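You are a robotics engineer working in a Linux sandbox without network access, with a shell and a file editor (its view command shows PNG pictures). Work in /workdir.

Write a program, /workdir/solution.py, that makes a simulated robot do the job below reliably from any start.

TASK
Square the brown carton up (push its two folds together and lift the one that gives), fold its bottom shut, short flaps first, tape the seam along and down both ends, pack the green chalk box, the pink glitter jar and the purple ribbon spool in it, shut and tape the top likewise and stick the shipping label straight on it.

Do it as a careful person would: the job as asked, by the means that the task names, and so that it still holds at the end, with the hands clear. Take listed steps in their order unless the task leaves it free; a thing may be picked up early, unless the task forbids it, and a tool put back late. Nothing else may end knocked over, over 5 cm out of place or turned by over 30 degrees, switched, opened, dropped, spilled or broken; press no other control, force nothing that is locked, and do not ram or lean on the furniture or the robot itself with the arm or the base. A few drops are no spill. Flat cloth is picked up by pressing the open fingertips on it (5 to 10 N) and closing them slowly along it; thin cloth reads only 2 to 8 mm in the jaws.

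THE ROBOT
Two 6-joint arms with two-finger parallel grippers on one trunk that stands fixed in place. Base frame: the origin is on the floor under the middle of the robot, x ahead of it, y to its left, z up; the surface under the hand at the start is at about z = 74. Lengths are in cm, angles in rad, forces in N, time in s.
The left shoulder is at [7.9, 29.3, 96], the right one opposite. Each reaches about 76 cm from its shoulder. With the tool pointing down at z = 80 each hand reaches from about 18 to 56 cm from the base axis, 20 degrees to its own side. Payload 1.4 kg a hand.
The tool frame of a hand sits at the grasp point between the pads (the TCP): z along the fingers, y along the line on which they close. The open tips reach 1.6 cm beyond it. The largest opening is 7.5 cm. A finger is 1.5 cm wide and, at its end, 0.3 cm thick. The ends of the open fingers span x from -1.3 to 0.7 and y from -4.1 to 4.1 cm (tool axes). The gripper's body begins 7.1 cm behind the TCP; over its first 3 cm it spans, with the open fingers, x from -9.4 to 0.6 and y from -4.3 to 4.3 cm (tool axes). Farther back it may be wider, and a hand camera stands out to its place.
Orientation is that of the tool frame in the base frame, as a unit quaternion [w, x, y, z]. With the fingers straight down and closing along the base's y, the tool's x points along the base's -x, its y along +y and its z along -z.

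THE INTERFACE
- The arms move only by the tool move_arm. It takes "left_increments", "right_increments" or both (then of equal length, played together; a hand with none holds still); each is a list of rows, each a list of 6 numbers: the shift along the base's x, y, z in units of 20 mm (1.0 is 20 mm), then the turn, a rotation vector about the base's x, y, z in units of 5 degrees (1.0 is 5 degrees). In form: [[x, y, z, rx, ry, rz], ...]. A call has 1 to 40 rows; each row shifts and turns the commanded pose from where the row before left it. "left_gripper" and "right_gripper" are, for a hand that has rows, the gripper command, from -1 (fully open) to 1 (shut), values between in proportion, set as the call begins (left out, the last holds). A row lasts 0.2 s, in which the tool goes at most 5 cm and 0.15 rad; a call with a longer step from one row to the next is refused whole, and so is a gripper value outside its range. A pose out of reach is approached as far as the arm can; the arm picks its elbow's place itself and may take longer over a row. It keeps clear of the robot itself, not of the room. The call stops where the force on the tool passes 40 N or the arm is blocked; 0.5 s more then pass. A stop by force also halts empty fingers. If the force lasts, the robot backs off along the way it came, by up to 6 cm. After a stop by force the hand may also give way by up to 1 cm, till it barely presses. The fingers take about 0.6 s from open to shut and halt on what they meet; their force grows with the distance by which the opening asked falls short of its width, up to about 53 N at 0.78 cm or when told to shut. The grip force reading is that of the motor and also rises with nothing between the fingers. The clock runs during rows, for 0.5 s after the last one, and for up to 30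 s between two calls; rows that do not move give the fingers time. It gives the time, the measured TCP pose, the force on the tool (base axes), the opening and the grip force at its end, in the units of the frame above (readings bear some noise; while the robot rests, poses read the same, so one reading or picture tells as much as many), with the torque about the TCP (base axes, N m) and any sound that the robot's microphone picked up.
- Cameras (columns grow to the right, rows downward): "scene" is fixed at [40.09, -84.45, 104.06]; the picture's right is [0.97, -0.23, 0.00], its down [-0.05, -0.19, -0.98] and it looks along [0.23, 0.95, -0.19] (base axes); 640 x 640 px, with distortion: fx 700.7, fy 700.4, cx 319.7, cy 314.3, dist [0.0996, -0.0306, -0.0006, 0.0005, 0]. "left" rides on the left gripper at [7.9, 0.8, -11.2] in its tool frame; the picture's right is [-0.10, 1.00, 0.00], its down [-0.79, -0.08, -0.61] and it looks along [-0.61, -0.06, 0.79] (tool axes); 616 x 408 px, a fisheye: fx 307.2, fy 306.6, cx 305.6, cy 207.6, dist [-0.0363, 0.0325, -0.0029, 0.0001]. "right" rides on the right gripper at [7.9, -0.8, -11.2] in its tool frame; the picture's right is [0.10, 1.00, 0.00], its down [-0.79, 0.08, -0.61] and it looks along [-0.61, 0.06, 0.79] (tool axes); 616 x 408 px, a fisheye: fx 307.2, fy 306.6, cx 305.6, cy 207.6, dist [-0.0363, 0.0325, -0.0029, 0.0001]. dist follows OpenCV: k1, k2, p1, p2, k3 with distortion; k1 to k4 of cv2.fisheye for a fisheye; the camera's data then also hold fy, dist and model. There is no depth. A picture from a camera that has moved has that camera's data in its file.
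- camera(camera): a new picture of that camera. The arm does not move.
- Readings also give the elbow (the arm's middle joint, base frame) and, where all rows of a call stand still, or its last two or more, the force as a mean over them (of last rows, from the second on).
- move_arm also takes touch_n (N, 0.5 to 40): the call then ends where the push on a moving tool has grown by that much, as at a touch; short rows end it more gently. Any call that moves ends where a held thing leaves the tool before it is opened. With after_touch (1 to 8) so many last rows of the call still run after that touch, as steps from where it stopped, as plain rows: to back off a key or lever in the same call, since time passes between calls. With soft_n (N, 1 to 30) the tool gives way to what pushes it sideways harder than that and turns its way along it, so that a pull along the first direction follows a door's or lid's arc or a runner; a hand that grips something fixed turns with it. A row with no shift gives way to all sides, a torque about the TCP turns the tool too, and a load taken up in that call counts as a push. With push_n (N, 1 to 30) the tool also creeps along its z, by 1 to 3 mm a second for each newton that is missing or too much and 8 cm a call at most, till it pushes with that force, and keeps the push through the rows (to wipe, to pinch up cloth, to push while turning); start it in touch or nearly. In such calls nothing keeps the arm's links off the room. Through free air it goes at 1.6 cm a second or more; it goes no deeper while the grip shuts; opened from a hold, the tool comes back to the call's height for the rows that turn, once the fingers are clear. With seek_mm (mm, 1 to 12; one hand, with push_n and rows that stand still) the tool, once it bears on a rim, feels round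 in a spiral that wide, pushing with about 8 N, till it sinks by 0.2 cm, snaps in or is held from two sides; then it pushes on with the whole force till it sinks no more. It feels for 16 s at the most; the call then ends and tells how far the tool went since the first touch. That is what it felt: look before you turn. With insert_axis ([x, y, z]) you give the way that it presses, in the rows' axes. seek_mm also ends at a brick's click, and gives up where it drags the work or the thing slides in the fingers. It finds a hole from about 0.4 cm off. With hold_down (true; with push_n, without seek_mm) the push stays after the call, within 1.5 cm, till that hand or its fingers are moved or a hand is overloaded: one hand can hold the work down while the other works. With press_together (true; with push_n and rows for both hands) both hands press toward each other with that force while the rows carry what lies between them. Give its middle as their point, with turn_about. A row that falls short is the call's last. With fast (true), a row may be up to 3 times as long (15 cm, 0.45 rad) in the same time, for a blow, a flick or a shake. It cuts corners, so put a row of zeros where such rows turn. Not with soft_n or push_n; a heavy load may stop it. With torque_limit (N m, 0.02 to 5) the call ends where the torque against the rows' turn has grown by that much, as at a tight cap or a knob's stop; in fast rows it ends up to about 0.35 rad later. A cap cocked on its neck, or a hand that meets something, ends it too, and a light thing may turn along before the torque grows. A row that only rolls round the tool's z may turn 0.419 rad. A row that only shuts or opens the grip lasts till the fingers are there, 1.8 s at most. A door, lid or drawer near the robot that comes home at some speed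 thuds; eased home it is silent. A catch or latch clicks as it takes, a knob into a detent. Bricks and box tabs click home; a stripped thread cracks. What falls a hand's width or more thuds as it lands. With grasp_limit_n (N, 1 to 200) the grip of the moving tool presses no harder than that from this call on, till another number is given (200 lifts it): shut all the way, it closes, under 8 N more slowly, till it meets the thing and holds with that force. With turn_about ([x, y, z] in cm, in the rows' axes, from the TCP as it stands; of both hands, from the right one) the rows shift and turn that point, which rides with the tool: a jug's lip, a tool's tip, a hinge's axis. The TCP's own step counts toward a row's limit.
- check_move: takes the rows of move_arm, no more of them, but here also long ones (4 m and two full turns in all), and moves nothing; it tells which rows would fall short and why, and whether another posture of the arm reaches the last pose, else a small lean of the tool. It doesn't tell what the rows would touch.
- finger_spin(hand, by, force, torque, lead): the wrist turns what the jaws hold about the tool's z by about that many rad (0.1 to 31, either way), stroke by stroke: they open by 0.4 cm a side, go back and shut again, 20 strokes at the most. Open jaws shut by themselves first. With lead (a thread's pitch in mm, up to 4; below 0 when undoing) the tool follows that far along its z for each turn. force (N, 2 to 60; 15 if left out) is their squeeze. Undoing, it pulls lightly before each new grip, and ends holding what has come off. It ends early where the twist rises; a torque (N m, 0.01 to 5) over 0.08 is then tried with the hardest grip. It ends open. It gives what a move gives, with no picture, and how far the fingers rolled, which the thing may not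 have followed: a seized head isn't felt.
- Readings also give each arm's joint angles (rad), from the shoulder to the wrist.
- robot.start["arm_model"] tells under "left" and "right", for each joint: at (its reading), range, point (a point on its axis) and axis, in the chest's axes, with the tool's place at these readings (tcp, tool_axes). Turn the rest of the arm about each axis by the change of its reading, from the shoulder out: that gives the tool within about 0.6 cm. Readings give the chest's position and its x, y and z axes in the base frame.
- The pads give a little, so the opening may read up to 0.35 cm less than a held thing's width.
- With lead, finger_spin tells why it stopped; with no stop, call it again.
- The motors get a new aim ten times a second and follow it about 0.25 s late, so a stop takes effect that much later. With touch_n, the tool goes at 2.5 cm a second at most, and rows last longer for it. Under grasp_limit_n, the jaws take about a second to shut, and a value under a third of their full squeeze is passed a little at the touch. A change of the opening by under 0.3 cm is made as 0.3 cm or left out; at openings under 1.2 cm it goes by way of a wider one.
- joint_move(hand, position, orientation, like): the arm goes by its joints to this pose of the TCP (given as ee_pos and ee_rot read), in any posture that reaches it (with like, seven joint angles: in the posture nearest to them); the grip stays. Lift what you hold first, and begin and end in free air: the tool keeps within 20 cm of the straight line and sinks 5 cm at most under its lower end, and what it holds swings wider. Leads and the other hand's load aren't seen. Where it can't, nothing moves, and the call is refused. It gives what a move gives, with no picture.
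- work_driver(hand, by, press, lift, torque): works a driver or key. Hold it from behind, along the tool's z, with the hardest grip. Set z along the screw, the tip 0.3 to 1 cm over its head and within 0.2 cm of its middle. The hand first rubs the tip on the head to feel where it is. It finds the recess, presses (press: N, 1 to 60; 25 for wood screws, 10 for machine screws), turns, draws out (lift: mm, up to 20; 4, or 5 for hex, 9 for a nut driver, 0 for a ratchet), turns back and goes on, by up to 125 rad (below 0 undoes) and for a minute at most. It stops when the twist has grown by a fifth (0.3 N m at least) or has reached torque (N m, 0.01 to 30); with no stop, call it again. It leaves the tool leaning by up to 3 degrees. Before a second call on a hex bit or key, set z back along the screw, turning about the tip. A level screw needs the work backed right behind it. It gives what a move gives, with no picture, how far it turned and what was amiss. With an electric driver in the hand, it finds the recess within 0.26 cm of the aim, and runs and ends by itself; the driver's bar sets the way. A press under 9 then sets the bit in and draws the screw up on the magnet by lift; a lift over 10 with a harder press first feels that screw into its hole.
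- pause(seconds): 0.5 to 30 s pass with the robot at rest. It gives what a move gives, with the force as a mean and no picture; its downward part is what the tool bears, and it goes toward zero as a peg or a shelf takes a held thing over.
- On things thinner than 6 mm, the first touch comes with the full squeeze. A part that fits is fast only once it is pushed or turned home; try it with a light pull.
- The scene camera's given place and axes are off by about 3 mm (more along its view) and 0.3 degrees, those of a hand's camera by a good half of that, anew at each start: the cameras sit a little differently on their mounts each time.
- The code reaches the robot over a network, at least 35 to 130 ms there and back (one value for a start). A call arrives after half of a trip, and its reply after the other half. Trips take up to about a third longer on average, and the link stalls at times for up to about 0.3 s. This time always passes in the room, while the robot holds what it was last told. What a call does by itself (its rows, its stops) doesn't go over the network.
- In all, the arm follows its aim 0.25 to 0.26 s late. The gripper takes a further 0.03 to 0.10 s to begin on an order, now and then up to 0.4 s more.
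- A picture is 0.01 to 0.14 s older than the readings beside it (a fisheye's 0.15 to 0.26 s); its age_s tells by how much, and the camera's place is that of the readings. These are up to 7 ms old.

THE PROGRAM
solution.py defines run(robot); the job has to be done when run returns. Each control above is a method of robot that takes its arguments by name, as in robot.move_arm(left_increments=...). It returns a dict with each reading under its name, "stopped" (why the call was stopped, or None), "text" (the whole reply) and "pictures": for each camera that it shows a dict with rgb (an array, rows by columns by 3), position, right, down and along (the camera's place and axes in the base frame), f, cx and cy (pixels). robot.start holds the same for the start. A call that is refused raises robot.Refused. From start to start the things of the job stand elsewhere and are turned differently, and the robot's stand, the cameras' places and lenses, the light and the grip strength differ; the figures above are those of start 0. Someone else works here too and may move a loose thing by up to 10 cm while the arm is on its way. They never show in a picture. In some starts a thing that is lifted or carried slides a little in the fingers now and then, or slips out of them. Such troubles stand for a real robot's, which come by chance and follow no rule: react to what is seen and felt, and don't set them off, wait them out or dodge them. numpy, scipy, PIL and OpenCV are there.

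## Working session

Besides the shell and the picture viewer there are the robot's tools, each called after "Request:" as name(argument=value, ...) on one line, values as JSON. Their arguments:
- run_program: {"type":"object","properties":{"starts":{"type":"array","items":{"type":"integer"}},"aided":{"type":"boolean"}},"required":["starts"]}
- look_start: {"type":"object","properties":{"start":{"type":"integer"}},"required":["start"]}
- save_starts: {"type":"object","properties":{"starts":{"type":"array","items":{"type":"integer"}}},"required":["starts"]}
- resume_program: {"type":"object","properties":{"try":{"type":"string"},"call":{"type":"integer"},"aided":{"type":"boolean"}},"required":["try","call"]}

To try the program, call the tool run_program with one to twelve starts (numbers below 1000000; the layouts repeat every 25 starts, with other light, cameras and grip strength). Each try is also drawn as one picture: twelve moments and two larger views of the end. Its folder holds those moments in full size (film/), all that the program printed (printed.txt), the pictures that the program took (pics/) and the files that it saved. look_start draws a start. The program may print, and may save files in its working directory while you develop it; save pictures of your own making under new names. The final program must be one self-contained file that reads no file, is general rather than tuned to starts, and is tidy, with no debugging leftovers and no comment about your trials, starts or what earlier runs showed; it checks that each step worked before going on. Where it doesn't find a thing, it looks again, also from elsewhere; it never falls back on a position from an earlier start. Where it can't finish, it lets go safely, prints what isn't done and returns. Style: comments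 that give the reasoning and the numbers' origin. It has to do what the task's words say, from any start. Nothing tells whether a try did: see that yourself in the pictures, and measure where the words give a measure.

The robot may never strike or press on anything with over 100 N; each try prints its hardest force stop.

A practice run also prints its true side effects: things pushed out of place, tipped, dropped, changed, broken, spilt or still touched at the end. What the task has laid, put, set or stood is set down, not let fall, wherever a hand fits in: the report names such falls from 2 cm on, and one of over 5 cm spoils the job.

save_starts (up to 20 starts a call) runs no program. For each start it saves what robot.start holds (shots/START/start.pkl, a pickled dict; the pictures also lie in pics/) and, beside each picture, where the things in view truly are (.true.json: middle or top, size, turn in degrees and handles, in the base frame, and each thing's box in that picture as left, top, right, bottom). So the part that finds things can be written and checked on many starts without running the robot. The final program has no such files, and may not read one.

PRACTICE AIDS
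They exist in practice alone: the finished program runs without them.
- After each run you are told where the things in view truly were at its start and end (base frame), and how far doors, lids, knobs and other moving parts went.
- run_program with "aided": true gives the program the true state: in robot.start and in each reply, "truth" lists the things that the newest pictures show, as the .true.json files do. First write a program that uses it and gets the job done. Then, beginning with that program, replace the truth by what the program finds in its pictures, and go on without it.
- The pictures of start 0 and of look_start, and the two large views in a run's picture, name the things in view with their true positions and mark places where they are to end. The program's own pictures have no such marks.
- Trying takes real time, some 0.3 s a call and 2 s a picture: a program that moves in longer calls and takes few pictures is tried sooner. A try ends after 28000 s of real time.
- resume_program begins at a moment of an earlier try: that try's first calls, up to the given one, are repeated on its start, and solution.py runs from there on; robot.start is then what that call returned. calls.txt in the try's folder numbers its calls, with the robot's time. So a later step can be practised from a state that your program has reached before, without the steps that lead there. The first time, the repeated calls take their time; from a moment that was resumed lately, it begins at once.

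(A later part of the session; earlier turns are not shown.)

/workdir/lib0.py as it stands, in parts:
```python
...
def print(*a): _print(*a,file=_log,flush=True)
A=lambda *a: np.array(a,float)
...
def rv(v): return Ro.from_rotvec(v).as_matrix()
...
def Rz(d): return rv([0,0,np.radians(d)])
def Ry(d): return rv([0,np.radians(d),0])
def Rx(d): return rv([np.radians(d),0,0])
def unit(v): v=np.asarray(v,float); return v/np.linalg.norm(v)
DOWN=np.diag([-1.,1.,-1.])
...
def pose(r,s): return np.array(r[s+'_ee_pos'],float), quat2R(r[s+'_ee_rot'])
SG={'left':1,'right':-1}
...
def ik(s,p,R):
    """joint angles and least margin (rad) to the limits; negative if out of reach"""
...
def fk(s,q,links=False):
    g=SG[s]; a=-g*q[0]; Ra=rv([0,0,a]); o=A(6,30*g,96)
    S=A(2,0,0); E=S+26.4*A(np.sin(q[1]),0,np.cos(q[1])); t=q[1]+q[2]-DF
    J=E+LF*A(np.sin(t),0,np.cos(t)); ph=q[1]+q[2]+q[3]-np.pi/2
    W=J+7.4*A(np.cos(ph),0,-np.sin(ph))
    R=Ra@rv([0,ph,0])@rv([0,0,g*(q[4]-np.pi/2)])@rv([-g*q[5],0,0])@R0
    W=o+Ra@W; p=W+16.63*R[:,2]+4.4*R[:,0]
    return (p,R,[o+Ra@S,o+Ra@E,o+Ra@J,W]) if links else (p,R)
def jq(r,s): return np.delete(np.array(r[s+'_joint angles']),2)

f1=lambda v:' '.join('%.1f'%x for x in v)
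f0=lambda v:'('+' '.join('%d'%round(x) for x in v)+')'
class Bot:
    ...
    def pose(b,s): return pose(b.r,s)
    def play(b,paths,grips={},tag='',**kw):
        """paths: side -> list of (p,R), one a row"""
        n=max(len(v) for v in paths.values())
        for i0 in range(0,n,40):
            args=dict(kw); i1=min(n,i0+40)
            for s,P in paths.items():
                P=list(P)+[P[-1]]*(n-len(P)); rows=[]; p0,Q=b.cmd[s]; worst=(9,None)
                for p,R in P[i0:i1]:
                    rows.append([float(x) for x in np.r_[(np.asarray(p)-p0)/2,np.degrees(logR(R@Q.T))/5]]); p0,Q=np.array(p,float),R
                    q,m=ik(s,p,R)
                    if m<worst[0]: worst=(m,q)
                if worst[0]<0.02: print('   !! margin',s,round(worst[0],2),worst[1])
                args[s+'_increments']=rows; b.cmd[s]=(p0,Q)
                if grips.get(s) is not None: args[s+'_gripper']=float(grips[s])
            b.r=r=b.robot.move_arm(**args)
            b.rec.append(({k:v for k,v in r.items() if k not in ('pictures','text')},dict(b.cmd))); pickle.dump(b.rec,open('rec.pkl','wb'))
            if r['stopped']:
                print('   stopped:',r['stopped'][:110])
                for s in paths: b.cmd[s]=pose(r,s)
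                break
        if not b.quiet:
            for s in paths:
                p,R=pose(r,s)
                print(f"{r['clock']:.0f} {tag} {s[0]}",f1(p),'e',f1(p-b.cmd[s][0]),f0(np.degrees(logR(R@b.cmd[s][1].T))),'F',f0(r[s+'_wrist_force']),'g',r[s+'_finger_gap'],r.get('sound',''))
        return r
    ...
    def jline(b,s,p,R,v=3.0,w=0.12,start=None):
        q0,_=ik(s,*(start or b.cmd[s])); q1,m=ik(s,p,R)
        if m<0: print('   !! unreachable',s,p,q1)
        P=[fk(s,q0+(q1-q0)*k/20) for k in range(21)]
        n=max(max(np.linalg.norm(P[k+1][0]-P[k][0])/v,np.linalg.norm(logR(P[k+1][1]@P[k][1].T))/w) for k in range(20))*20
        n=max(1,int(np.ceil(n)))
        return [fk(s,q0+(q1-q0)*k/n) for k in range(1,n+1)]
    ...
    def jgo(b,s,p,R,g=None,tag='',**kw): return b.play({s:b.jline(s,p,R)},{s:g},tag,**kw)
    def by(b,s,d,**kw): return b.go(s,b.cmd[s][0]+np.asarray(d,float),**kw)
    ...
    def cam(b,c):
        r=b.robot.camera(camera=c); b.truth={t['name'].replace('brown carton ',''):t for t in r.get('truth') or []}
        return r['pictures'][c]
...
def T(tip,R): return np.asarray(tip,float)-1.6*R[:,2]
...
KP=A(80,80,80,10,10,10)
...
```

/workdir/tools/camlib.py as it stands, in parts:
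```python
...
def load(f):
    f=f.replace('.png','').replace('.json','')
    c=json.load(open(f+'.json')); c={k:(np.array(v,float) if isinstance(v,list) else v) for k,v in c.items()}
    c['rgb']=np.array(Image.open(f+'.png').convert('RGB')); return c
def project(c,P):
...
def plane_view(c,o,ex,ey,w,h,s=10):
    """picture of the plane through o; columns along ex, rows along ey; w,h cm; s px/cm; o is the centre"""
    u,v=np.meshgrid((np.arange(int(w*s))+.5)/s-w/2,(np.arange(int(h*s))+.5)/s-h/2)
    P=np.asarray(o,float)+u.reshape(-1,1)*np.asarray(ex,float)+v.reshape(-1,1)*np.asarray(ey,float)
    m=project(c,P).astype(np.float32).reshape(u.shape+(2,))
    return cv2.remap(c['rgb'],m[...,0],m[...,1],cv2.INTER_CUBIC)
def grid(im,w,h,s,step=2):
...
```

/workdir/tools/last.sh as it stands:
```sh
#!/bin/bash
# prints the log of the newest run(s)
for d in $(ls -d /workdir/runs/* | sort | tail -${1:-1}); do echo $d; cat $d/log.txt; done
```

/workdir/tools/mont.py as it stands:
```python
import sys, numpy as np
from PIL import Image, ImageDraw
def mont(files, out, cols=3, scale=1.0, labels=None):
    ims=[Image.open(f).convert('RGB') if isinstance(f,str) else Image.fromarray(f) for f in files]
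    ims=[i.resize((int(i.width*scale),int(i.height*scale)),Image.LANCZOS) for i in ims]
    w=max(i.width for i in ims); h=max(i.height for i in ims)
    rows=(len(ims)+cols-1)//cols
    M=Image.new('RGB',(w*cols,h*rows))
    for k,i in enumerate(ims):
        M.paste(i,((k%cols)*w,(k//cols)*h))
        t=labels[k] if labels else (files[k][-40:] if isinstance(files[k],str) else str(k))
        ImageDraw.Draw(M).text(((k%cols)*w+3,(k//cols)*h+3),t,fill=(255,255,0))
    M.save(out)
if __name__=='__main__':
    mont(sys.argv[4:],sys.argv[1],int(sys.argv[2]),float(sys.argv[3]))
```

```bash
cd /workdir; tools/last.sh
```

```text
/workdir/runs/010_start8
4  l 47.1 -2.6 78.5 e 0.3 0.3 0.4 (0 0 0) F (0 1 0) g 0.0 
4  r 47.0 -41.7 78.6 e 0.2 -0.0 0.5 (-1 0 0) F (-9 7 2) g 0.0 
6  l 46.9 -2.9 74.5 e 0.1 0.3 1.3 (0 0 0) F (-5 4 5) g 0.0 
6  r 47.2 -41.5 75.9 e 0.4 0.1 2.3 (1 -1 0) F (-6 4 7) g 0.0 
h 0.3 [ 0.05  1.48 -0.04]
15  l 46.9 -3.2 74.4 e 2.2 0.3 2.5 (-3 -2 1) F (2 7 7) g 0.0 
15  r 47.4 -39.3 76.3 e 0.8 -3.7 -1.1 (-8 -5 1) F (-9 -2 2) g 0.0 
    bB=0 bT=0 bW=178 fB=0 fT=0 lB=0 lT=0 lW=2 ([46.5, -14.7, 74.5], -88.0, 1)
18  l 47.0 -3.0 74.5 e 2.9 3.9 0.3 (3 0 5) F (-1 18 8) g 0.0 
18  r 47.4 -38.5 76.7 e 1.4 -7.7 -3.1 (-16 -11 2) F (-7 -13 1) g 0.0 
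    bB=0 bT=0 bW=178 fB=0 fT=-0 lB=0 lT=0 lW=2 ([46.6, -14.2, 74.6], -89.0, 1)
h 0.5 [ 0.04  1.55 -0.06]
29  l 47.1 -2.8 74.4 e 2.5 0.7 2.5 (-3 -2 2) F (1 7 8) g 0.0 
29  r 47.4 -39.0 76.5 e 0.8 -3.5 -1.0 (-8 -4 1) F (4 -9 0) g 0.0 
    bB=0 bT=0 bW=178 fB=0 fT=-0 lB=0 lT=0 lW=2 rB=-0 rW=2 ([47.1, -14.2, 74.3], -90.0, 0)
32  l 47.0 -3.0 74.5 e 2.9 3.9 0.3 (3 0 5) F (0 16 10) g 0.0 
32  r 47.3 -38.6 76.4 e 1.4 -7.9 -3.3 (-17 -11 2) F (-8 -13 1) g 0.0 
    bB=0 bT=0 bW=178 fB=0 fT=-0 lB=0 lT=0 lW=2 rB=-0 rW=2 ([47.1, -14.2, 74.3], -90.0, 0)
h 0.7 [-0.16  1.9  -0.06]
44  l 47.1 -2.8 74.4 e 2.5 0.8 2.5 (-3 -2 2) F (1 7 8) g 0.0 
44  r 47.2 -38.8 76.4 e 0.8 -3.6 -1.0 (-8 -4 1) F (-7 -4 2) g 0.0 
    bB=0 bT=0 bW=178 fB=0 fT=0 lB=0 lT=0 lW=2 rB=-0 rW=2 ([46.9, -14.2, 74.4], -89.0, 1)
46  l 47.1 -2.9 74.5 e 2.9 4.0 0.3 (3 0 5) F (0 16 8) g 0.0 
46  r 47.2 -38.4 76.4 e 1.6 -7.9 -3.3 (-17 -11 2) F (2 -20 -2) g 0.0 
    bB=0 bT=0 bW=178 fB=0 fT=0 lB=0 lT=0 lW=2 rB=-0 rW=2 ([47.0, -14.1, 74.5], -89.0, 1)
h 0.9 [-0.18  2.29 -0.07]
56  l 47.2 -2.7 74.4 e 2.5 0.8 2.5 (-2 -2 2) F (0 8 8) g 0.0 
56  r 47.0 -38.7 75.9 e 0.7 -3.9 -1.5 (-8 -4 0) F (5 -12 -2) g 0.0 
    bB=0 bT=0 bW=178 fB=0 fT=0 lB=0 lT=0 lW=2 rB=-0 rW=2 ([47.0, -14.1, 74.3], -89.0, 0)
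58  l 47.1 -2.8 74.5 e 3.0 4.1 0.3 (3 0 6) F (0 16 9) g 0.0 
58  r 47.1 -38.3 76.2 e 1.5 -8.2 -3.5 (-18 -11 2) F (2 -20 -1) g 0.0 
    bB=0 bT=0 bW=178 fB=0 fT=-0 lB=0 lT=0 lW=2 rB=-0 rW=2 ([47.0, -14.1, 74.3], -89.0, 0)
    bB=0 bT=0 bW=178 fB=0 fT=-0 lB=0 lT=0 lW=2 rB=-0 rW=2 ([47.1, -14.1, 74.2], -89.0, 0)
```

```bash
cd /workdir; cat > exp.py <<'E'
CAM={'left':A(7.9,0.8,-11.2),'right':A(7.9,-0.8,-11.2)}
def run(robot):
    b=Bot(robot); b.quiet=True
    tr={t['name']:t for t in b.r['truth']}
    t=tr['brown carton back wall']; C=A(*t['centre'])+0
    u=A(*t['centre'])-A(*t['pivot']); C=A(*t['pivot'])+unit(u)*17
    rng=np.random.default_rng(1)
    park={'left':(A(25,45,98),Ry(-20)@DOWN),'right':(A(25,-55,98),Ry(-20)@DOWN)}
    shots=[]
    for s in SG:
        o='left' if s=='right' else 'right'
        b.jgo(o,*park[o])
        n=0
        while n<18:
            p=A(rng.uniform(22,52),C[1]+rng.uniform(-25,25),rng.uniform(84,106))
            R=Rz(rng.uniform(-110,110))@Ry(rng.uniform(-50,50))@Rx(rng.uniform(-50,50))@DOWN
            q,m=ik(s,p,R)
            c=p+R@CAM[s]; d=R.T@unit(C-c)
            if m<0.1 or d@unit([-0.35,0,0.93])<0.94 or np.linalg.norm(C-c)<28 or (p+R@A(-10,0,-6))[0]>60: continue
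            if min(x[0][2] for x in b.jline(s,p,R))<83: continue
            b.jgo(s,p,R); n+=1
            pic=b.cam(s); shots.append((s,len(b.rec)-1,pic))
            if n%3==0:
                for k in range(3): b.by(s,rng.normal(size=3)*0.8)
    pickle.dump(shots,open('shots.pkl','wb'))
E
cat lib0.py exp.py > solution.py
```

```text
(no output)
```

Request:
run_program(starts=[8,23], aided=true)

```text
start 8: the program ran to its end; ended at 126 s after 110 calls; force stops 0; side effects: none; picture: runs/011_start8/film.png
truly, at the start (base frame, cm): brown carton middle [47.0, -15.0, 74.2], turned -90.0 degrees; green chalk box middle [43.2, 24.5, 75.2], turned 86.0 degrees; brown carton inside top [42.5, -15.0, 81.3], turned -90.0 degrees; pink glitter jar middle [36.2, 15.4, 75.8], turned -156.0 degrees; purple ribbon spool middle [64.9, 1.5, 75.4], turned -24.0 degrees; shipping label middle [58.8, 12.5, 81.5], turned -90.0 degrees; brown carton left bottom flap middle [38.8, -12.0, 74.8], turned to 0.0 degrees (shut 90.0, open 0.0); brown carton front bottom flap middle [38.4, -15.0, 74.2], turned to 0.0 degrees (shut 90.0, open 0.0); brown carton left wall middle [47.0, -12.0, 74.8], turned to 2.0 degrees (shut 90.0, open 0.0); brown carton back bottom flap middle [38.4, -29.0, 75.1], turned to 0.0 degrees (shut 90.0, open 0.0); brown carton back wall middle [47.0, -29.0, 75.1], turned to 178.0 degrees (shut 90.0, open 0.0); brown carton left top flap middle [55.2, -12.0, 74.8], turned to 0.0 degrees (shut 90.0, open 0.0); label feeder middle [62.1, 12.5, 77.7], turned -90.0 degrees; brown carton front top flap middle [55.6, -15.0, 74.2], turned to 0.0 degrees (shut 90.0, open 0.0); brown carton back top flap middle [55.6, -29.0, 75.1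], turned to 0.0 degrees (shut 90.0, open 0.0)
truly, at the end (base frame, cm): brown carton middle [47.0, -15.0, 74.2], turned -90.0 degrees; green chalk box middle [43.2, 24.5, 75.2], turned 86.0 degrees; brown carton inside top [42.5, -15.0, 81.3], turned -90.0 degrees; pink glitter jar middle [36.2, 15.4, 75.8], turned -156.0 degrees; purple ribbon spool middle [64.9, 1.5, 75.4], turned -24.0 degrees; shipping label middle [58.8, 12.5, 81.5], turned -90.0 degrees; calculator middle [-25.0, -76.0, 87.0], turned 180.0 degrees
truly, parts that move: brown carton left bottom flap turns from 90 (shut) to 0 (open) degrees: 0 at the start, 0 to 0 on the way, 0 at the end; brown carton front bottom flap turns from 90 (shut) to 0 (open) degrees: 0 at the start, 0 to 0 on the way, 0 at the end; brown carton left wall turns from 90 (shut) to 0 (open) degrees: 2 at the start, 2 to 2 on the way, 2 at the end; brown carton back bottom flap turns from 90 (shut) to 0 (open) degrees: 0 at the start, 0 to 0 on the way, 0 at the end; brown carton back wall turns from 90 (shut) to 0 (open) degrees: 178 at the start, 178 to 178 on the way, 178 at the end; brown carton left top flap turns from 90 (shut) to 0 (open) degrees: 0 at the start, 0 to 0 on the way, 0 at the end; brown carton front top flap turns from 90 (shut) to 0 (open) degrees: 0 at the start, 0 to 0 on the way, 0 at the end; brown carton back top flap turns from 90 (shut) to 0 (open) degrees: 0 at the start, 0 to 0 on the way, 0 at the end

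start 23: the program ran to its end; ended at 165 s after 110 calls; force stops 0; side effects: none; picture: runs/011_start23/film.png
truly, at the start (base frame, cm): brown carton middle [45.6, -12.9, 74.2], turned -94.0 degrees; green chalk box middle [35.9, 13.0, 75.2], turned -142.0 degrees; brown carton inside top [41.2, -12.6, 81.3], turned -94.0 degrees; pink glitter jar middle [51.5, 18.4, 75.8], turned -58.0 degrees; purple ribbon spool middle [57.9, -0.1, 75.4], turned 105.0 degrees; shipping label middle [62.3, 17.5, 81.5], turned -102.0 degrees; brown carton left bottom flap middle [37.6, -9.3, 74.8], turned to 0.0 degrees (shut 90.0, open 0.0); brown carton front bottom flap middle [37.0, -12.3, 74.2], turned to 0.0 degrees (shut 90.0, open 0.0); brown carton back bottom flap middle [36.0, -26.2, 75.1], turned to 0.0 degrees (shut 90.0, open 0.0); brown carton left wall middle [45.8, -9.9, 74.8], turned to 2.0 degrees (shut 90.0, open 0.0); brown carton right bottom flap middle [36.2, -29.3, 74.4], turned to -0.0 degrees (shut 90.0, open 0.0); brown carton back wall middle [44.6, -26.8, 75.1], turned to 178.0 degrees (shut 90.0, open 0.0); brown carton right wall middle [44.4, -29.9, 74.4], turned to 2.0 degrees (shut 90.0, open 0.0); brown carton left top flap middle [54.0, -10.5, 74.8], turned to 0.0 degrees (shut 90.0, open 0.0); brown carton front top flap middle [54.2, -13.5, 74.2], turned to 0.0 degrees (shut 90.0, open 0.0); brown carton back top flap middle [53.2, -27.5, 75.1], turned to 0.0 degrees (shut 90.0, open 0.0)
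truly, at the end (base frame, cm): green chalk box middle [35.9, 13.0, 75.2], turned -142.0 degrees; brown carton inside top [41.2, -12.6, 81.3], turned -94.0 degrees; pink glitter jar middle [51.5, 18.4, 75.8], turned -58.0 degrees; purple ribbon spool middle [57.9, -0.1, 75.4], turned 105.0 degrees; shipping label middle [62.3, 17.5, 81.5], turned -102.0 degrees; brown carton back bottom flap middle [36.0, -26.2, 75.1], turned to 0.0 degrees (shut 90.0, open 0.0); brown carton right bottom flap middle [36.2, -29.3, 74.4], turned to -0.0 degrees (shut 90.0, open 0.0); brown carton front bottom flap middle [37.0, -12.3, 74.2], turned to 0.0 degrees (shut 90.0, open 0.0); brown carton back wall middle [44.6, -26.8, 75.1], turned to 178.0 degrees (shut 90.0, open 0.0); brown carton right wall middle [44.4, -29.9, 74.4], turned to 2.0 degrees (shut 90.0, open 0.0); brown carton left bottom flap middle [37.6, -9.3, 74.8], turned to 0.0 degrees (shut 90.0, open 0.0); brown carton left wall middle [45.8, -9.9, 74.8], turned to 2.0 degrees (shut 90.0, open 0.0); brown carton back top flap middle [53.2, -27.5, 75.1], turned to 0.0 degrees (shut 90.0, open 0.0); brown carton right top flap middle [52.6, -30.4, 74.4], turned to -0.0 degrees (shut 90.0, open 0.0); brown carton front top flap middle [54.2, -13.5, 74.2], turned to 0.0 degrees (shut 90.0, open 0.0); brown carton left top flap middle [54.0, -10.5, 74.8], turned to 0.0 degrees (shut 90.0, open 0.0)
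truly, parts that move: brown carton left bottom flap turns from 90 (shut) to 0 (open) degrees: 0 at the start, 0 to 0 on the way, 0 at the end; brown carton front bottom flap turns from 90 (shut) to 0 (open) degrees: 0 at the start, 0 to 0 on the way, 0 at the end; brown carton back bottom flap turns from 90 (shut) to 0 (open) degrees: 0 at the start, 0 to 0 on the way, 0 at the end; brown carton left wall turns from 90 (shut) to 0 (open) degrees: 2 at the start, 2 to 2 on the way, 2 at the end; brown carton right bottom flap turns from 90 (shut) to 0 (open) degrees: -0 at the start, -0 to -0 on the way, -0 at the end; brown carton back wall turns from 90 (shut) to 0 (open) degrees: 178 at the start, 178 to 178 on the way, 178 at the end; brown carton right wall turns from 90 (shut) to 0 (open) degrees: 2 at the start, 2 to 2 on the way, 2 at the end; brown carton left top flap turns from 90 (shut) to 0 (open) degrees: 0 at the start, 0 to 0 on the way, 0 at the end
```

```bash
cd /workdir; tools/last.sh 2
```

```text
/workdir/runs/011_start23
   !! margin left -0.03 [1.29 1.3  0.24 1.2  1.99 1.5 ]
   !! margin left -0.15 [1.3  1.29 0.24 1.21 2.   1.51]
   !! margin left -0.11 [1.31 1.3  0.24 1.21 2.   1.51]
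   !! margin left 0.0 [1.25 1.25 0.28 1.2  1.93 1.5 ]
/workdir/runs/011_start8
```

```bash
cd /workdir; cat > tools/dev.py <<'E'
import os,sys,glob,pickle,builtins
sys.path.insert(0,'/workdir/tools')
_c=os.getcwd(); os.chdir('/tmp'); exec(open('/workdir/lib0.py').read()); os.chdir(_c); print=builtins.print
from camlib import *
from mont import mont
def grav(s,q):
    """rough gravity torque per joint (N m) from point masses"""
    def U(q):
        p,R,(S,E,J,W)=fk(s,q,True)
        return 9.81/100*(1.4*(S[2]+E[2])/2+1.0*(E[2]+J[2])/2+0.45*(J[2]+W[2])/2+0.35*W[2]+0.75*(W+7*R[:,2])[2])
    return np.array([(U(q+1e-5*np.eye(6)[i])-U(q))/1e-5 for i in range(6)])
E
python3 - <<'E'
exec(open('tools/dev.py').read())
np.set_printoptions(precision=3)
for run in ('011_start8','011_start23'):
  rec=pickle.load(open(f'runs/{run}/rec.pkl','rb'))
  for s in SG:
    E=[];D=[];G=[];prev=None
    for r,c in rec:
        q=jq(r,s); qc,m=ik(s,*c[s])
        if prev is not None and np.abs(q-prev).max()>0.004 and m>0.05: E.append((qc-q)*KP); D.append(q-prev); G.append(grav(s,q))
        prev=q
    E=np.array(E);D=np.array(D);G=np.array(G)
    for i in range(6):
        k=np.abs(D[:,i])>0.03; sg=np.sign(D[k,i])
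        X=np.column_stack([sg,sg*np.abs(G[k,i]),G[k,i],np.ones(k.sum())])
        co=np.linalg.lstsq(X,E[k,i],rcond=None)[0]
        print(run,s,i+1,k.sum(),'fric,fric*load,grav,const',co,'res',np.std(E[k,i]-X@co).round(3),'mean+',E[k,i][sg>0].mean().round(2),'mean-',E[k,i][sg<0].mean().round(2))
E
```

```text
011_start8 left 1 20 fric,fric*load,grav,const [0.523 0.    0.    1.011] res 2.668 mean+ 1.53 mean- 0.49
011_start8 left 2 21 fric,fric*load,grav,const [-2.015  0.269 -0.614 -6.877] res 2.085 mean+ -0.03 mean- -2.2
011_start8 left 3 26 fric,fric*load,grav,const [  2.755  -0.419  -4.859 -25.789] res 2.888 mean+ 2.13 mean- 1.19
011_start8 left 4 23 fric,fric*load,grav,const [-0.862  1.205  1.149  0.819] res 0.224 mean+ -0.0 mean- -0.35
011_start8 left 5 20 fric,fric*load,grav,const [-0.054  0.432  0.444  0.091] res 0.287 mean+ 0.14 mean- 0.05
011_start8 left 6 20 fric,fric*load,grav,const [0.04  0.    0.    0.129] res 0.355 mean+ 0.17 mean- 0.09
011_start8 right 1 19 fric,fric*load,grav,const [ 1.762e+01 -3.502e+10  3.502e+10  7.299e+01] res 31.024 mean+ 78.17 mean- 55.37
011_start8 right 2 20 fric,fric*load,grav,const [ 1.082 -1.45   8.382 38.384] res 33.705 mean+ -14.74 mean- 8.78
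011_start8 right 3 24 fric,fric*load,grav,const [-39.206   5.08   10.724  44.337] res 39.159 mean+ -23.11 mean- 12.28
011_start8 right 4 20 fric,fric*load,grav,const [ 3.982 -6.249 -4.478 -0.184] res 4.244 mean+ -0.47 mean- 1.52
011_start8 right 5 16 fric,fric*load,grav,const [  1.886  -0.595 -15.999  -2.012] res 4.534 mean+ 1.84 mean- 0.3
011_start8 right 6 19 fric,fric*load,grav,const [ 2.247  0.     0.    -3.709] res 9.679 mean+ -1.46 mean- -5.96
011_start23 left 1 19 fric,fric*load,grav,const [-3.739e-01 -3.249e+09 -3.249e+09  5.182e+00] res 1.894 mean+ 4.29 mean- 5.56
011_start23 left 2 22 fric,fric*load,grav,const [-4.703  0.562 -1.003 -5.602] res 6.317 mean+ 5.38 mean- 2.32
011_start23 left 3 23 fric,fric*load,grav,const [-19.754   3.668   6.624  25.023] res 9.344 mean+ -10.87 mean- -11.13
011_start23 left 4 22 fric,fric*load,grav,const [ 0.568 -0.352 -2.047 -0.762] res 0.61 mean+ 0.89 mean- 0.67
011_start23 left 5 19 fric,fric*load,grav,const [ 0.271 -0.213 -0.024  0.19 ] res 0.326 mean+ 0.42 mean- -0.04
011_start23 left 6 20 fric,fric*load,grav,const [ 0.227  0.     0.    -0.008] res 0.493 mean+ 0.22 mean- -0.24
011_start23 right 1 23 fric,fric*load,grav,const [ 1.899e-01  1.258e+08 -3.372e+08  1.581e-01] res 0.33 mean+ 0.38 mean- -0.03
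011_start23 right 2 23 fric,fric*load,grav,const [ 0.549  0.052 -0.019 -0.106] res 0.364 mean+ 0.92 mean- -0.77
011_start23 right 3 25 fric,fric*load,grav,const [ 0.195  0.097 -0.185 -0.953] res 0.499 mean+ 0.73 mean- -0.68
011_start23 right 4 22 fric,fric*load,grav,const [ 0.105  0.025 -0.006  0.   ] res 0.065 mean+ 0.12 mean- -0.11
011_start23 right 5 17 fric,fric*load,grav,const [ 0.075  0.066 -0.076  0.018] res 0.028 mean+ 0.11 mean- -0.06
011_start23 right 6 22 fric,fric*load,grav,const [0.053 0.    0.    0.017] res 0.063 mean+ 0.07 mean- -0.04
```

```bash
cd /workdir; python3 - <<'E'
exec(open('tools/dev.py').read())
for run in ('011_start8','011_start23'):
  rec=pickle.load(open(f'runs/{run}/rec.pkl','rb')); base=set(rec[1][0].keys()); n=0; pe={s:0 for s in SG}
  for i,(r,c) in enumerate(rec):
    for s in SG:
        e=pose(r,s)[0]-c[s][0]; qc,m=ik(s,*c[s])
        if np.linalg.norm(e)>1.5 and pe[s]<1.5 or (np.linalg.norm(e)>pe[s]+2 and n<4):
            n+=1; print(run,i,s,r['clock']-rec[i-1][0]['clock'],'e',e,'\n  q',jq(r,s),'qc',qc,'prev',jq(rec[i-1][0],s),{k:r[k] for k in set(r)-base})
        pe[s]=np.linalg.norm(e)
print(base)
E
```

```text
011_start8 7 left 3.1999999999999993 e [ 0.48 -0.29 -2.01] 
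  q [0.55 0.86 0.65 1.18 1.11 1.42] qc [0.54 0.81 0.67 1.17 1.09 1.42] prev [1.3  0.81 1.31 0.58 2.19 1.87] {}
011_start8 31 left 3.0 e [1.89 0.64 1.16] 
  q [1.32 0.64 1.68 0.   2.08 1.04] qc [ 1.38  0.67  1.71 -0.07  2.17  1.11] prev [0.53 0.46 1.33 0.87 1.06 0.24] {'left hand out of reach, approached as far as the arm can': "row 12 (row 12: the arm would meet the robot's body; short by 2.2 cm and 0.07 rad)"}
011_start8 39 right 1.8999999999999915 e [-2.24 -8.56 -2.61] 
  q [-0.56 -0.25  2.57  0.6   1.01 -0.22] qc [ 0.08 -0.62  2.7   0.49  1.57  1.14] prev [-0.95 -0.02  2.48  0.66  0.68 -1.07] {"right joints allow a turn about the tool's z of": [0.0, -1.92], 'right hand out of reach, approached as far as the arm can': "row 6 (row 6: the arm would meet the robot's body; short by 1.1 cm and 0.087 rad)"}
011_start8 44 right 1.0 e [ -3.42  -9.49 -10.72] 
  q [-0.87  0.47  1.69  1.52  0.87 -0.67] qc [-0.24 -0.23  1.77  1.4   1.14 -1.55] prev [-0.9   0.5   1.69  1.52  0.83 -0.54] {"right joints allow a turn about the tool's z of": [2.793, -0.175], 'right hand out of reach, approached as far as the arm can': 'row 2 (row 2: joint 4 at its end (1 is at the shoulder); short by 0.3 cm and 0.052 rad)'}
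011_start23 4 left 0.8999999999999986 e [ 0.27  2.15 -0.45] 
  q [1.28 1.   0.86 0.86 2.02 1.55] qc [1.29 1.3  0.24 1.2  1.99 1.5 ] prev [1.28 1.   0.86 0.86 2.02 1.55] {'left hand out of reach, approached as far as the arm can': 'row 1 (row 1: the arm would meet the other arm; short by 2.0 cm and 0.0 rad)'}
{'right_elbow', 'clock', 'left_joint angles', 'right_ft_torque', 'right_finger_gap', 'right_wrist_force', 'right_joint angles', 'left_ee_pos', 'left_ee_rot', 'chest axes', 'truth', 'right_grasp_force', 'stopped', 'right_ee_pos', 'left_ft_torque', 'left_wrist_force', 'left_finger_gap', "left joints allow a turn about the tool's z of", 'left_elbow', 'right_ee_rot', 'left_grasp_force', 'chest position'}
```

```bash
cd /workdir
python3 - <<'E'
s=open('/workdir/lib0.py').read()
s=s.replace("""            if r['stopped']:
                print('   stopped:',r['stopped'][:110])""","""            why=r['stopped'] or ' '.join(k[:5]+' '+str(v) for k,v in r.items() if 'out of reach' in k)
            b.why=why
            if why:
                print('   stopped:',why[:130])""")
open('/workdir/lib0.py','w').write(s)
E
python3 - <<'E'
exec(open('tools/dev.py').read())
sh=pickle.load(open('runs/011_start23/shots.pkl','rb'))
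L=[]
for k in (0,3,7,20,24,30):
    c=sh[k][2]
    L.append(grid(plane_view(c,[44.9,-19.9,75.2],Rz(-4)@A(0,1,0),Rz(-4)@A(1,0,0),44,32,14),44,32,14))
mont(L,'view/a.png',3,1)
E
```

```text
(no output)
```

View /workdir/view/a.png

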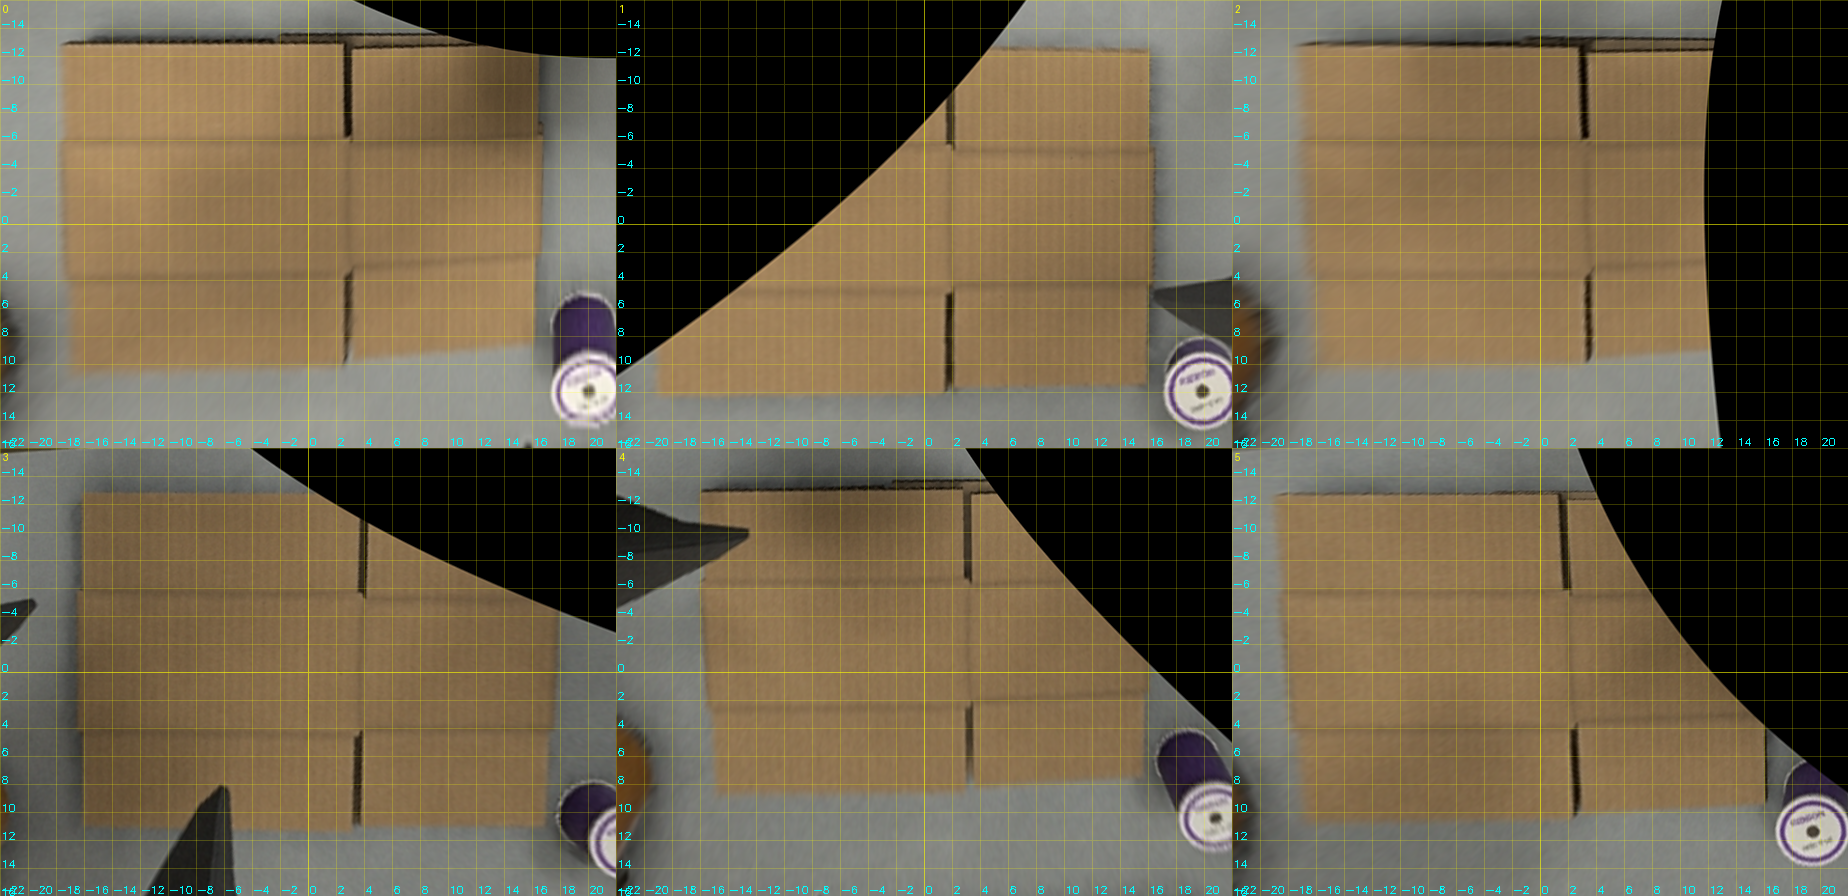

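```bash
cd /workdir; cat > /tmp/fit.py <<'E'
exec(open('/workdir/tools/dev.py').read())
from scipy.optimize import least_squares
from scipy.ndimage import map_coordinates, gaussian_filter
def model(d):
    vb,vl,u0,u1,u2,u3,w0,w1=d
    zl=lambda u:1.25-(u-3)*0.035
    S=[]
    for g in (1,-1):
        S+=[((u0+.5,g*vb,1.25),(u1-.5,g*vb,1.25),(0,g,0)),((u2+.5,g*vl,zl(u2)),(u3-.5,g*vl,zl(u3)),(0,g,0)),
            ((u0,g*5.6,1.25),(u0,g*11.6,1.25),(-1,0,0)),((u3,g*5.4,zl(u3)),(u3,g*11.3,zl(u3)),(1,0,0)),
            ((u1,g*5.8,1.25),(u1,g*11.2,1.25),(1,0,0)),((u2,g*5.8,1.25),(u2,g*11.2,1.25),(-1,0,0))]
    S+=[((w0,-4.5,1.25),(w0,4.5,1.25),(-1,0,0)),((w1,-4.2,.76),(w1,4.2,.76),(1,0,0))]
    P=[];N=[];K=[]
    for k,(a,b,n) in enumerate(S):
        for t in np.linspace(0,1,12 if k%6>1 or k>11 else 22): P.append(A(*a)*(1-t)+A(*b)*t);N.append(n);K.append(k)
    return np.array(P),np.array(N,float),np.array(K)
D0=A(12.1,11.8,-16.85,2.85,3.4,16.6,-17,17)
def moved(c,x):
    c=dict(c); R=rv(x[3:]); piv=c['tcp']
    c['position']=piv+R@(c['position']-piv)+x[:3]
    for k in ('right','down','along'): c[k]=R@c[k]
    return c
def search(c,F,P,N,rng):
    uv=project(c,P); n=project(c,P+0.1*N)-uv
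    tg=project(c,P+0.1*np.cross(N,[0,0,1]))-uv; tg/=np.linalg.norm(tg,axis=1)[:,None]
    n=n-tg*(n*tg).sum(1)[:,None]; n/=np.linalg.norm(n,axis=1)[:,None]
    t=np.arange(-rng-2,rng+2.01,0.5); Q=uv[:,None]+n[:,None]*t[None,:,None]
    V=map_coordinates(F,[Q[...,1],Q[...,0]],order=1,cval=np.nan)
    G=np.nan_to_num(V[:,:-4]-V[:,4:]); i=np.clip(G.argmax(1),1,G.shape[1]-2); r=np.arange(len(P))
    a,b_,c_=G[r,i-1],G[r,i],G[r,i+1]; off=t[i+2]+0.5*np.clip((a-c_)/(2*(a-2*b_+c_)-1e-9),-1,1)
    return uv+n*off[:,None],n,b_>12
res={}
for run,(C,yaw) in {'011_start23':(A(45.6,-12.9,74)+Rz(-4)@A(0,-7,0),86),'011_start8':(A(47,-22,74),90)}.items():
    sh=pickle.load(open(f'/workdir/runs/{run}/shots.pkl','rb')); rec=pickle.load(open(f'/workdir/runs/{run}/rec.pkl','rb'))
    Rc=Rz(yaw); out=[]; obs=[]
    for s,i,c in sh:
        c['tcp'],Rt=pose(rec[i][0],s); im=c['rgb'].astype(float); F=gaussian_filter(im[...,0]-im[...,2],0.7)
        P,N,K=model(D0); P=C+P@Rc.T; N=N@Rc.T; x=np.zeros(6)
        uv=project(c,P); 
        if ((uv>0)&(uv<[616,408])).all(1).mean()<0.6: continue
        for rng in (35,20,10,4,2.5,2):
            use=np.ones(len(P),bool) if rng<5 else ~((K<12)&(K%6>3))
            m,n,ok=search(moved(c,x),F,P,N,rng); ok&=use
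            if ok.sum()<20: break
            f=lambda x: np.r_[((project(moved(c,x),P[ok])-m[ok])*n[ok]).sum(1),x[:3]*0.3,x[3:]*3]
            x=least_squares(f,x,loss='cauchy',f_scale=max(0.5,rng/5)).x
        else:
            e=f(x)[:-6]; 
            if ok.sum()>120: obs.append((s,i,c,x,m,n,ok,Rt))
    def F(z):
        P=C+model(z[:8])[0]@Rc.T
        return np.concatenate([((project(moved(o[2],z[8+6*k:14+6*k]),P[o[6]])-o[4][o[6]])*o[5][o[6]]).sum(1) for k,o in enumerate(obs)]+[[(z[6]+17)*100,(z[7]-17)*100]])
    z=least_squares(F,np.r_[D0,np.concatenate([o[3] for o in obs])],loss='cauchy',f_scale=0.5,max_nfev=15).x
    print(run,len(obs),z[:8],np.median(np.abs(F(z))))
    for k,o in enumerate(obs):
        s,i,c=o[:3]; x=z[8+6*k:14+6*k]; q=jq(rec[i][0],s); qt,_=ik(s,c['tcp']+x[:3],rv(x[3:])@o[7]); q=ik(s,c['tcp'],o[7])[0]
        out.append((s,q,x,qt-q,np.sign(q-jq(rec[i-1][0],s)),o[6].sum(),c['tcp'],o[7]))
    res[run]=out
pickle.dump(res,open('/tmp/res.pkl','wb'))
for o in res['011_start23']: print(o[0][0],f1(o[1]),'|',f1(o[2][:3]),'|',f1(np.degrees(o[2][3:])),'| dq',f1(np.degrees(o[3])),f0(o[4]),o[5])
E
python3 /tmp/fit.py
```

```text
011_start23 27 [ 12.13  11.8  -16.65   2.68   3.3   16.63 -17.    17.  ] 0.16716632844556556
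011_start8 20 [ 12.11  11.75 -16.66   2.57   3.19  16.51 -17.    16.89] 0.16017650807537603
l 1.0 0.3 1.8 0.4 1.9 0.7 | 0.2 -0.3 0.2 | 1.2 -1.9 1.1 | dq 1.1 0.8 -1.3 0.6 3.1 0.6 (1 1 1 -1 1 1) 199
l 1.3 0.6 1.5 0.5 2.2 1.8 | 0.4 0.1 -0.1 | 1.1 -2.0 0.8 | dq 0.4 0.8 -0.6 0.4 2.5 0.0 (1 1 -1 1 1 1) 176
l 1.3 1.0 0.9 0.9 2.0 1.5 | 0.6 -0.0 -0.4 | 1.2 -2.1 0.9 | dq 0.2 1.8 -2.4 1.1 2.6 0.1 (1 1 -1 1 -1 -1) 175
l 0.4 0.7 1.0 1.0 1.1 1.4 | 0.7 -0.1 -0.9 | 1.4 -0.3 0.4 | dq 0.2 2.0 -2.0 0.4 1.6 -0.1 (-1 -1 1 1 -1 -1) 138
l 1.3 0.6 2.0 -0.2 2.3 -0.2 | 0.0 -0.3 -0.1 | 0.5 -2.1 0.8 | dq 0.7 1.5 -1.1 -0.5 2.7 -0.3 (1 -1 1 -1 1 -1) 152
l 0.9 0.2 1.8 0.4 1.6 -0.5 | -0.1 -0.5 0.1 | 1.1 -1.7 0.8 | dq 1.5 0.8 -0.9 -0.0 3.1 0.3 (-1 -1 -1 1 -1 -1) 145
l 0.3 0.6 1.9 0.1 0.7 1.6 | 0.4 -0.4 -0.6 | 1.8 -0.9 0.4 | dq 0.7 0.8 -1.1 0.1 2.2 -0.1 (-1 1 1 -1 -1 1) 166
l 0.6 -0.2 2.2 0.7 1.1 0.7 | 0.4 -0.6 -0.6 | 1.5 -2.1 1.2 | dq 2.0 0.6 0.3 -2.4 3.6 1.9 (-1 -1 1 1 -1 -1) 186
l 0.3 0.4 1.9 0.4 0.8 1.5 | 0.4 -0.2 -0.7 | 1.6 -0.6 0.0 | dq 0.6 1.1 -1.0 -0.0 1.8 -0.4 (-1 1 -1 -1 -1 1) 157
l 0.4 0.4 1.8 0.5 0.9 1.2 | 0.9 -0.2 -0.7 | 1.5 -0.6 0.5 | dq 0.2 1.8 -1.9 0.1 1.7 0.0 (1 1 -1 1 1 -1) 171
l 0.4 0.4 1.5 0.9 1.0 0.2 | 0.3 -0.4 -0.0 | 1.7 -1.3 1.1 | dq 1.2 -0.1 -0.4 -0.8 2.8 1.3 (1 -1 -1 1 1 -1) 172
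l 1.1 0.7 1.1 0.9 1.9 1.2 | 0.2 -0.3 -0.1 | 1.4 -2.2 0.7 | dq 0.9 1.4 -1.8 0.9 3.0 0.5 (1 1 -1 1 1 1) 179
l 0.8 0.0 2.2 0.4 1.2 1.9 | 1.2 0.0 -0.3 | 1.4 -0.6 0.2 | dq -1.0 2.1 -2.4 1.5 0.7 -1.6 (-1 -1 1 -1 -1 1) 180
r 1.0 0.0 2.2 0.5 2.4 1.9 | 0.5 0.5 0.5 | 0.2 -2.2 -0.7 | dq 0.6 1.1 -1.0 -0.8 2.1 0.8 (1 -1 1 -1 1 1) 167
r 0.2 0.2 1.4 1.4 1.7 -1.5 | -0.2 0.1 0.2 | -0.6 -2.9 -0.3 | dq 0.8 -2.8 3.5 -3.4 1.3 1.0 (-1 1 -1 1 -1 -1) 191
r -0.2 0.4 1.4 1.4 1.3 0.5 | -0.2 -0.1 -0.3 | -1.4 -2.8 0.2 | dq 0.1 -3.1 4.3 -4.3 0.7 0.0 (-1 1 -1 -1 -1 1) 162
r 0.9 0.2 1.7 1.1 2.2 0.8 | -0.6 0.6 -0.2 | 0.9 -3.3 0.0 | dq 2.5 -1.4 2.7 -2.4 2.4 2.6 (1 -1 1 -1 1 1) 146
r 0.1 -0.2 2.2 0.8 1.1 1.5 | 0.7 0.0 0.2 | -1.1 -1.5 -0.4 | dq 0.6 -0.0 -0.6 -1.1 1.4 0.7 (-1 -1 1 -1 -1 1) 167
r 0.2 0.5 1.2 1.4 1.6 -0.3 | -0.3 0.1 -0.2 | -0.3 -3.3 -0.6 | dq 0.5 -4.0 6.3 -5.3 0.9 1.0 (1 1 -1 1 1 -1) 168
r 0.2 -0.6 2.7 0.5 1.6 1.3 | -0.1 -0.0 0.4 | -0.3 -3.0 -0.6 | dq 1.4 -3.6 1.7 -0.8 1.9 1.1 (1 -1 1 -1 1 1) 162
r -0.6 -0.0 2.1 1.1 0.9 0.7 | -0.3 -0.3 -0.3 | -2.2 -2.0 -0.1 | dq -0.6 -2.2 2.1 -2.5 0.6 -0.7 (-1 1 -1 1 -1 -1) 158
r -0.2 -0.2 1.8 1.4 1.1 -1.5 | -0.2 -0.4 -0.2 | -0.7 -2.3 -0.9 | dq -0.9 -2.7 2.9 -2.5 0.3 -0.1 (1 -1 -1 1 1 -1) 158
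r -0.1 -0.0 1.8 1.2 1.1 0.5 | -0.2 -0.2 -0.2 | -1.1 -2.7 0.1 | dq 0.0 -2.6 2.7 -2.8 0.7 -0.3 (-1 -1 1 1 -1 1) 180
r 0.8 0.5 1.4 1.3 2.3 1.9 | -0.1 0.7 -0.1 | 0.6 -3.2 -0.1 | dq 1.5 -0.8 2.1 -2.4 1.9 2.2 (1 1 -1 1 1 1) 164
r -0.7 0.2 2.3 0.7 0.8 0.2 | -0.4 -0.1 -0.4 | -1.4 -1.5 0.1 | dq -0.6 -1.3 2.1 -2.2 0.1 -0.9 (-1 -1 1 -1 -1 -1) 158
r 0.0 0.4 1.6 1.0 1.4 -1.7 | 0.0 -0.1 0.1 | -0.9 -1.9 -0.2 | dq 0.2 -1.8 2.6 -2.8 1.0 0.2 (1 1 -1 1 1 -1) 152
r -0.4 0.3 1.9 0.7 0.7 1.6 | -0.4 0.1 -0.1 | -1.5 -2.0 -0.3 | dq 0.1 -2.2 3.0 -3.4 0.8 0.2 (-1 -1 1 -1 -1 1) 182
```

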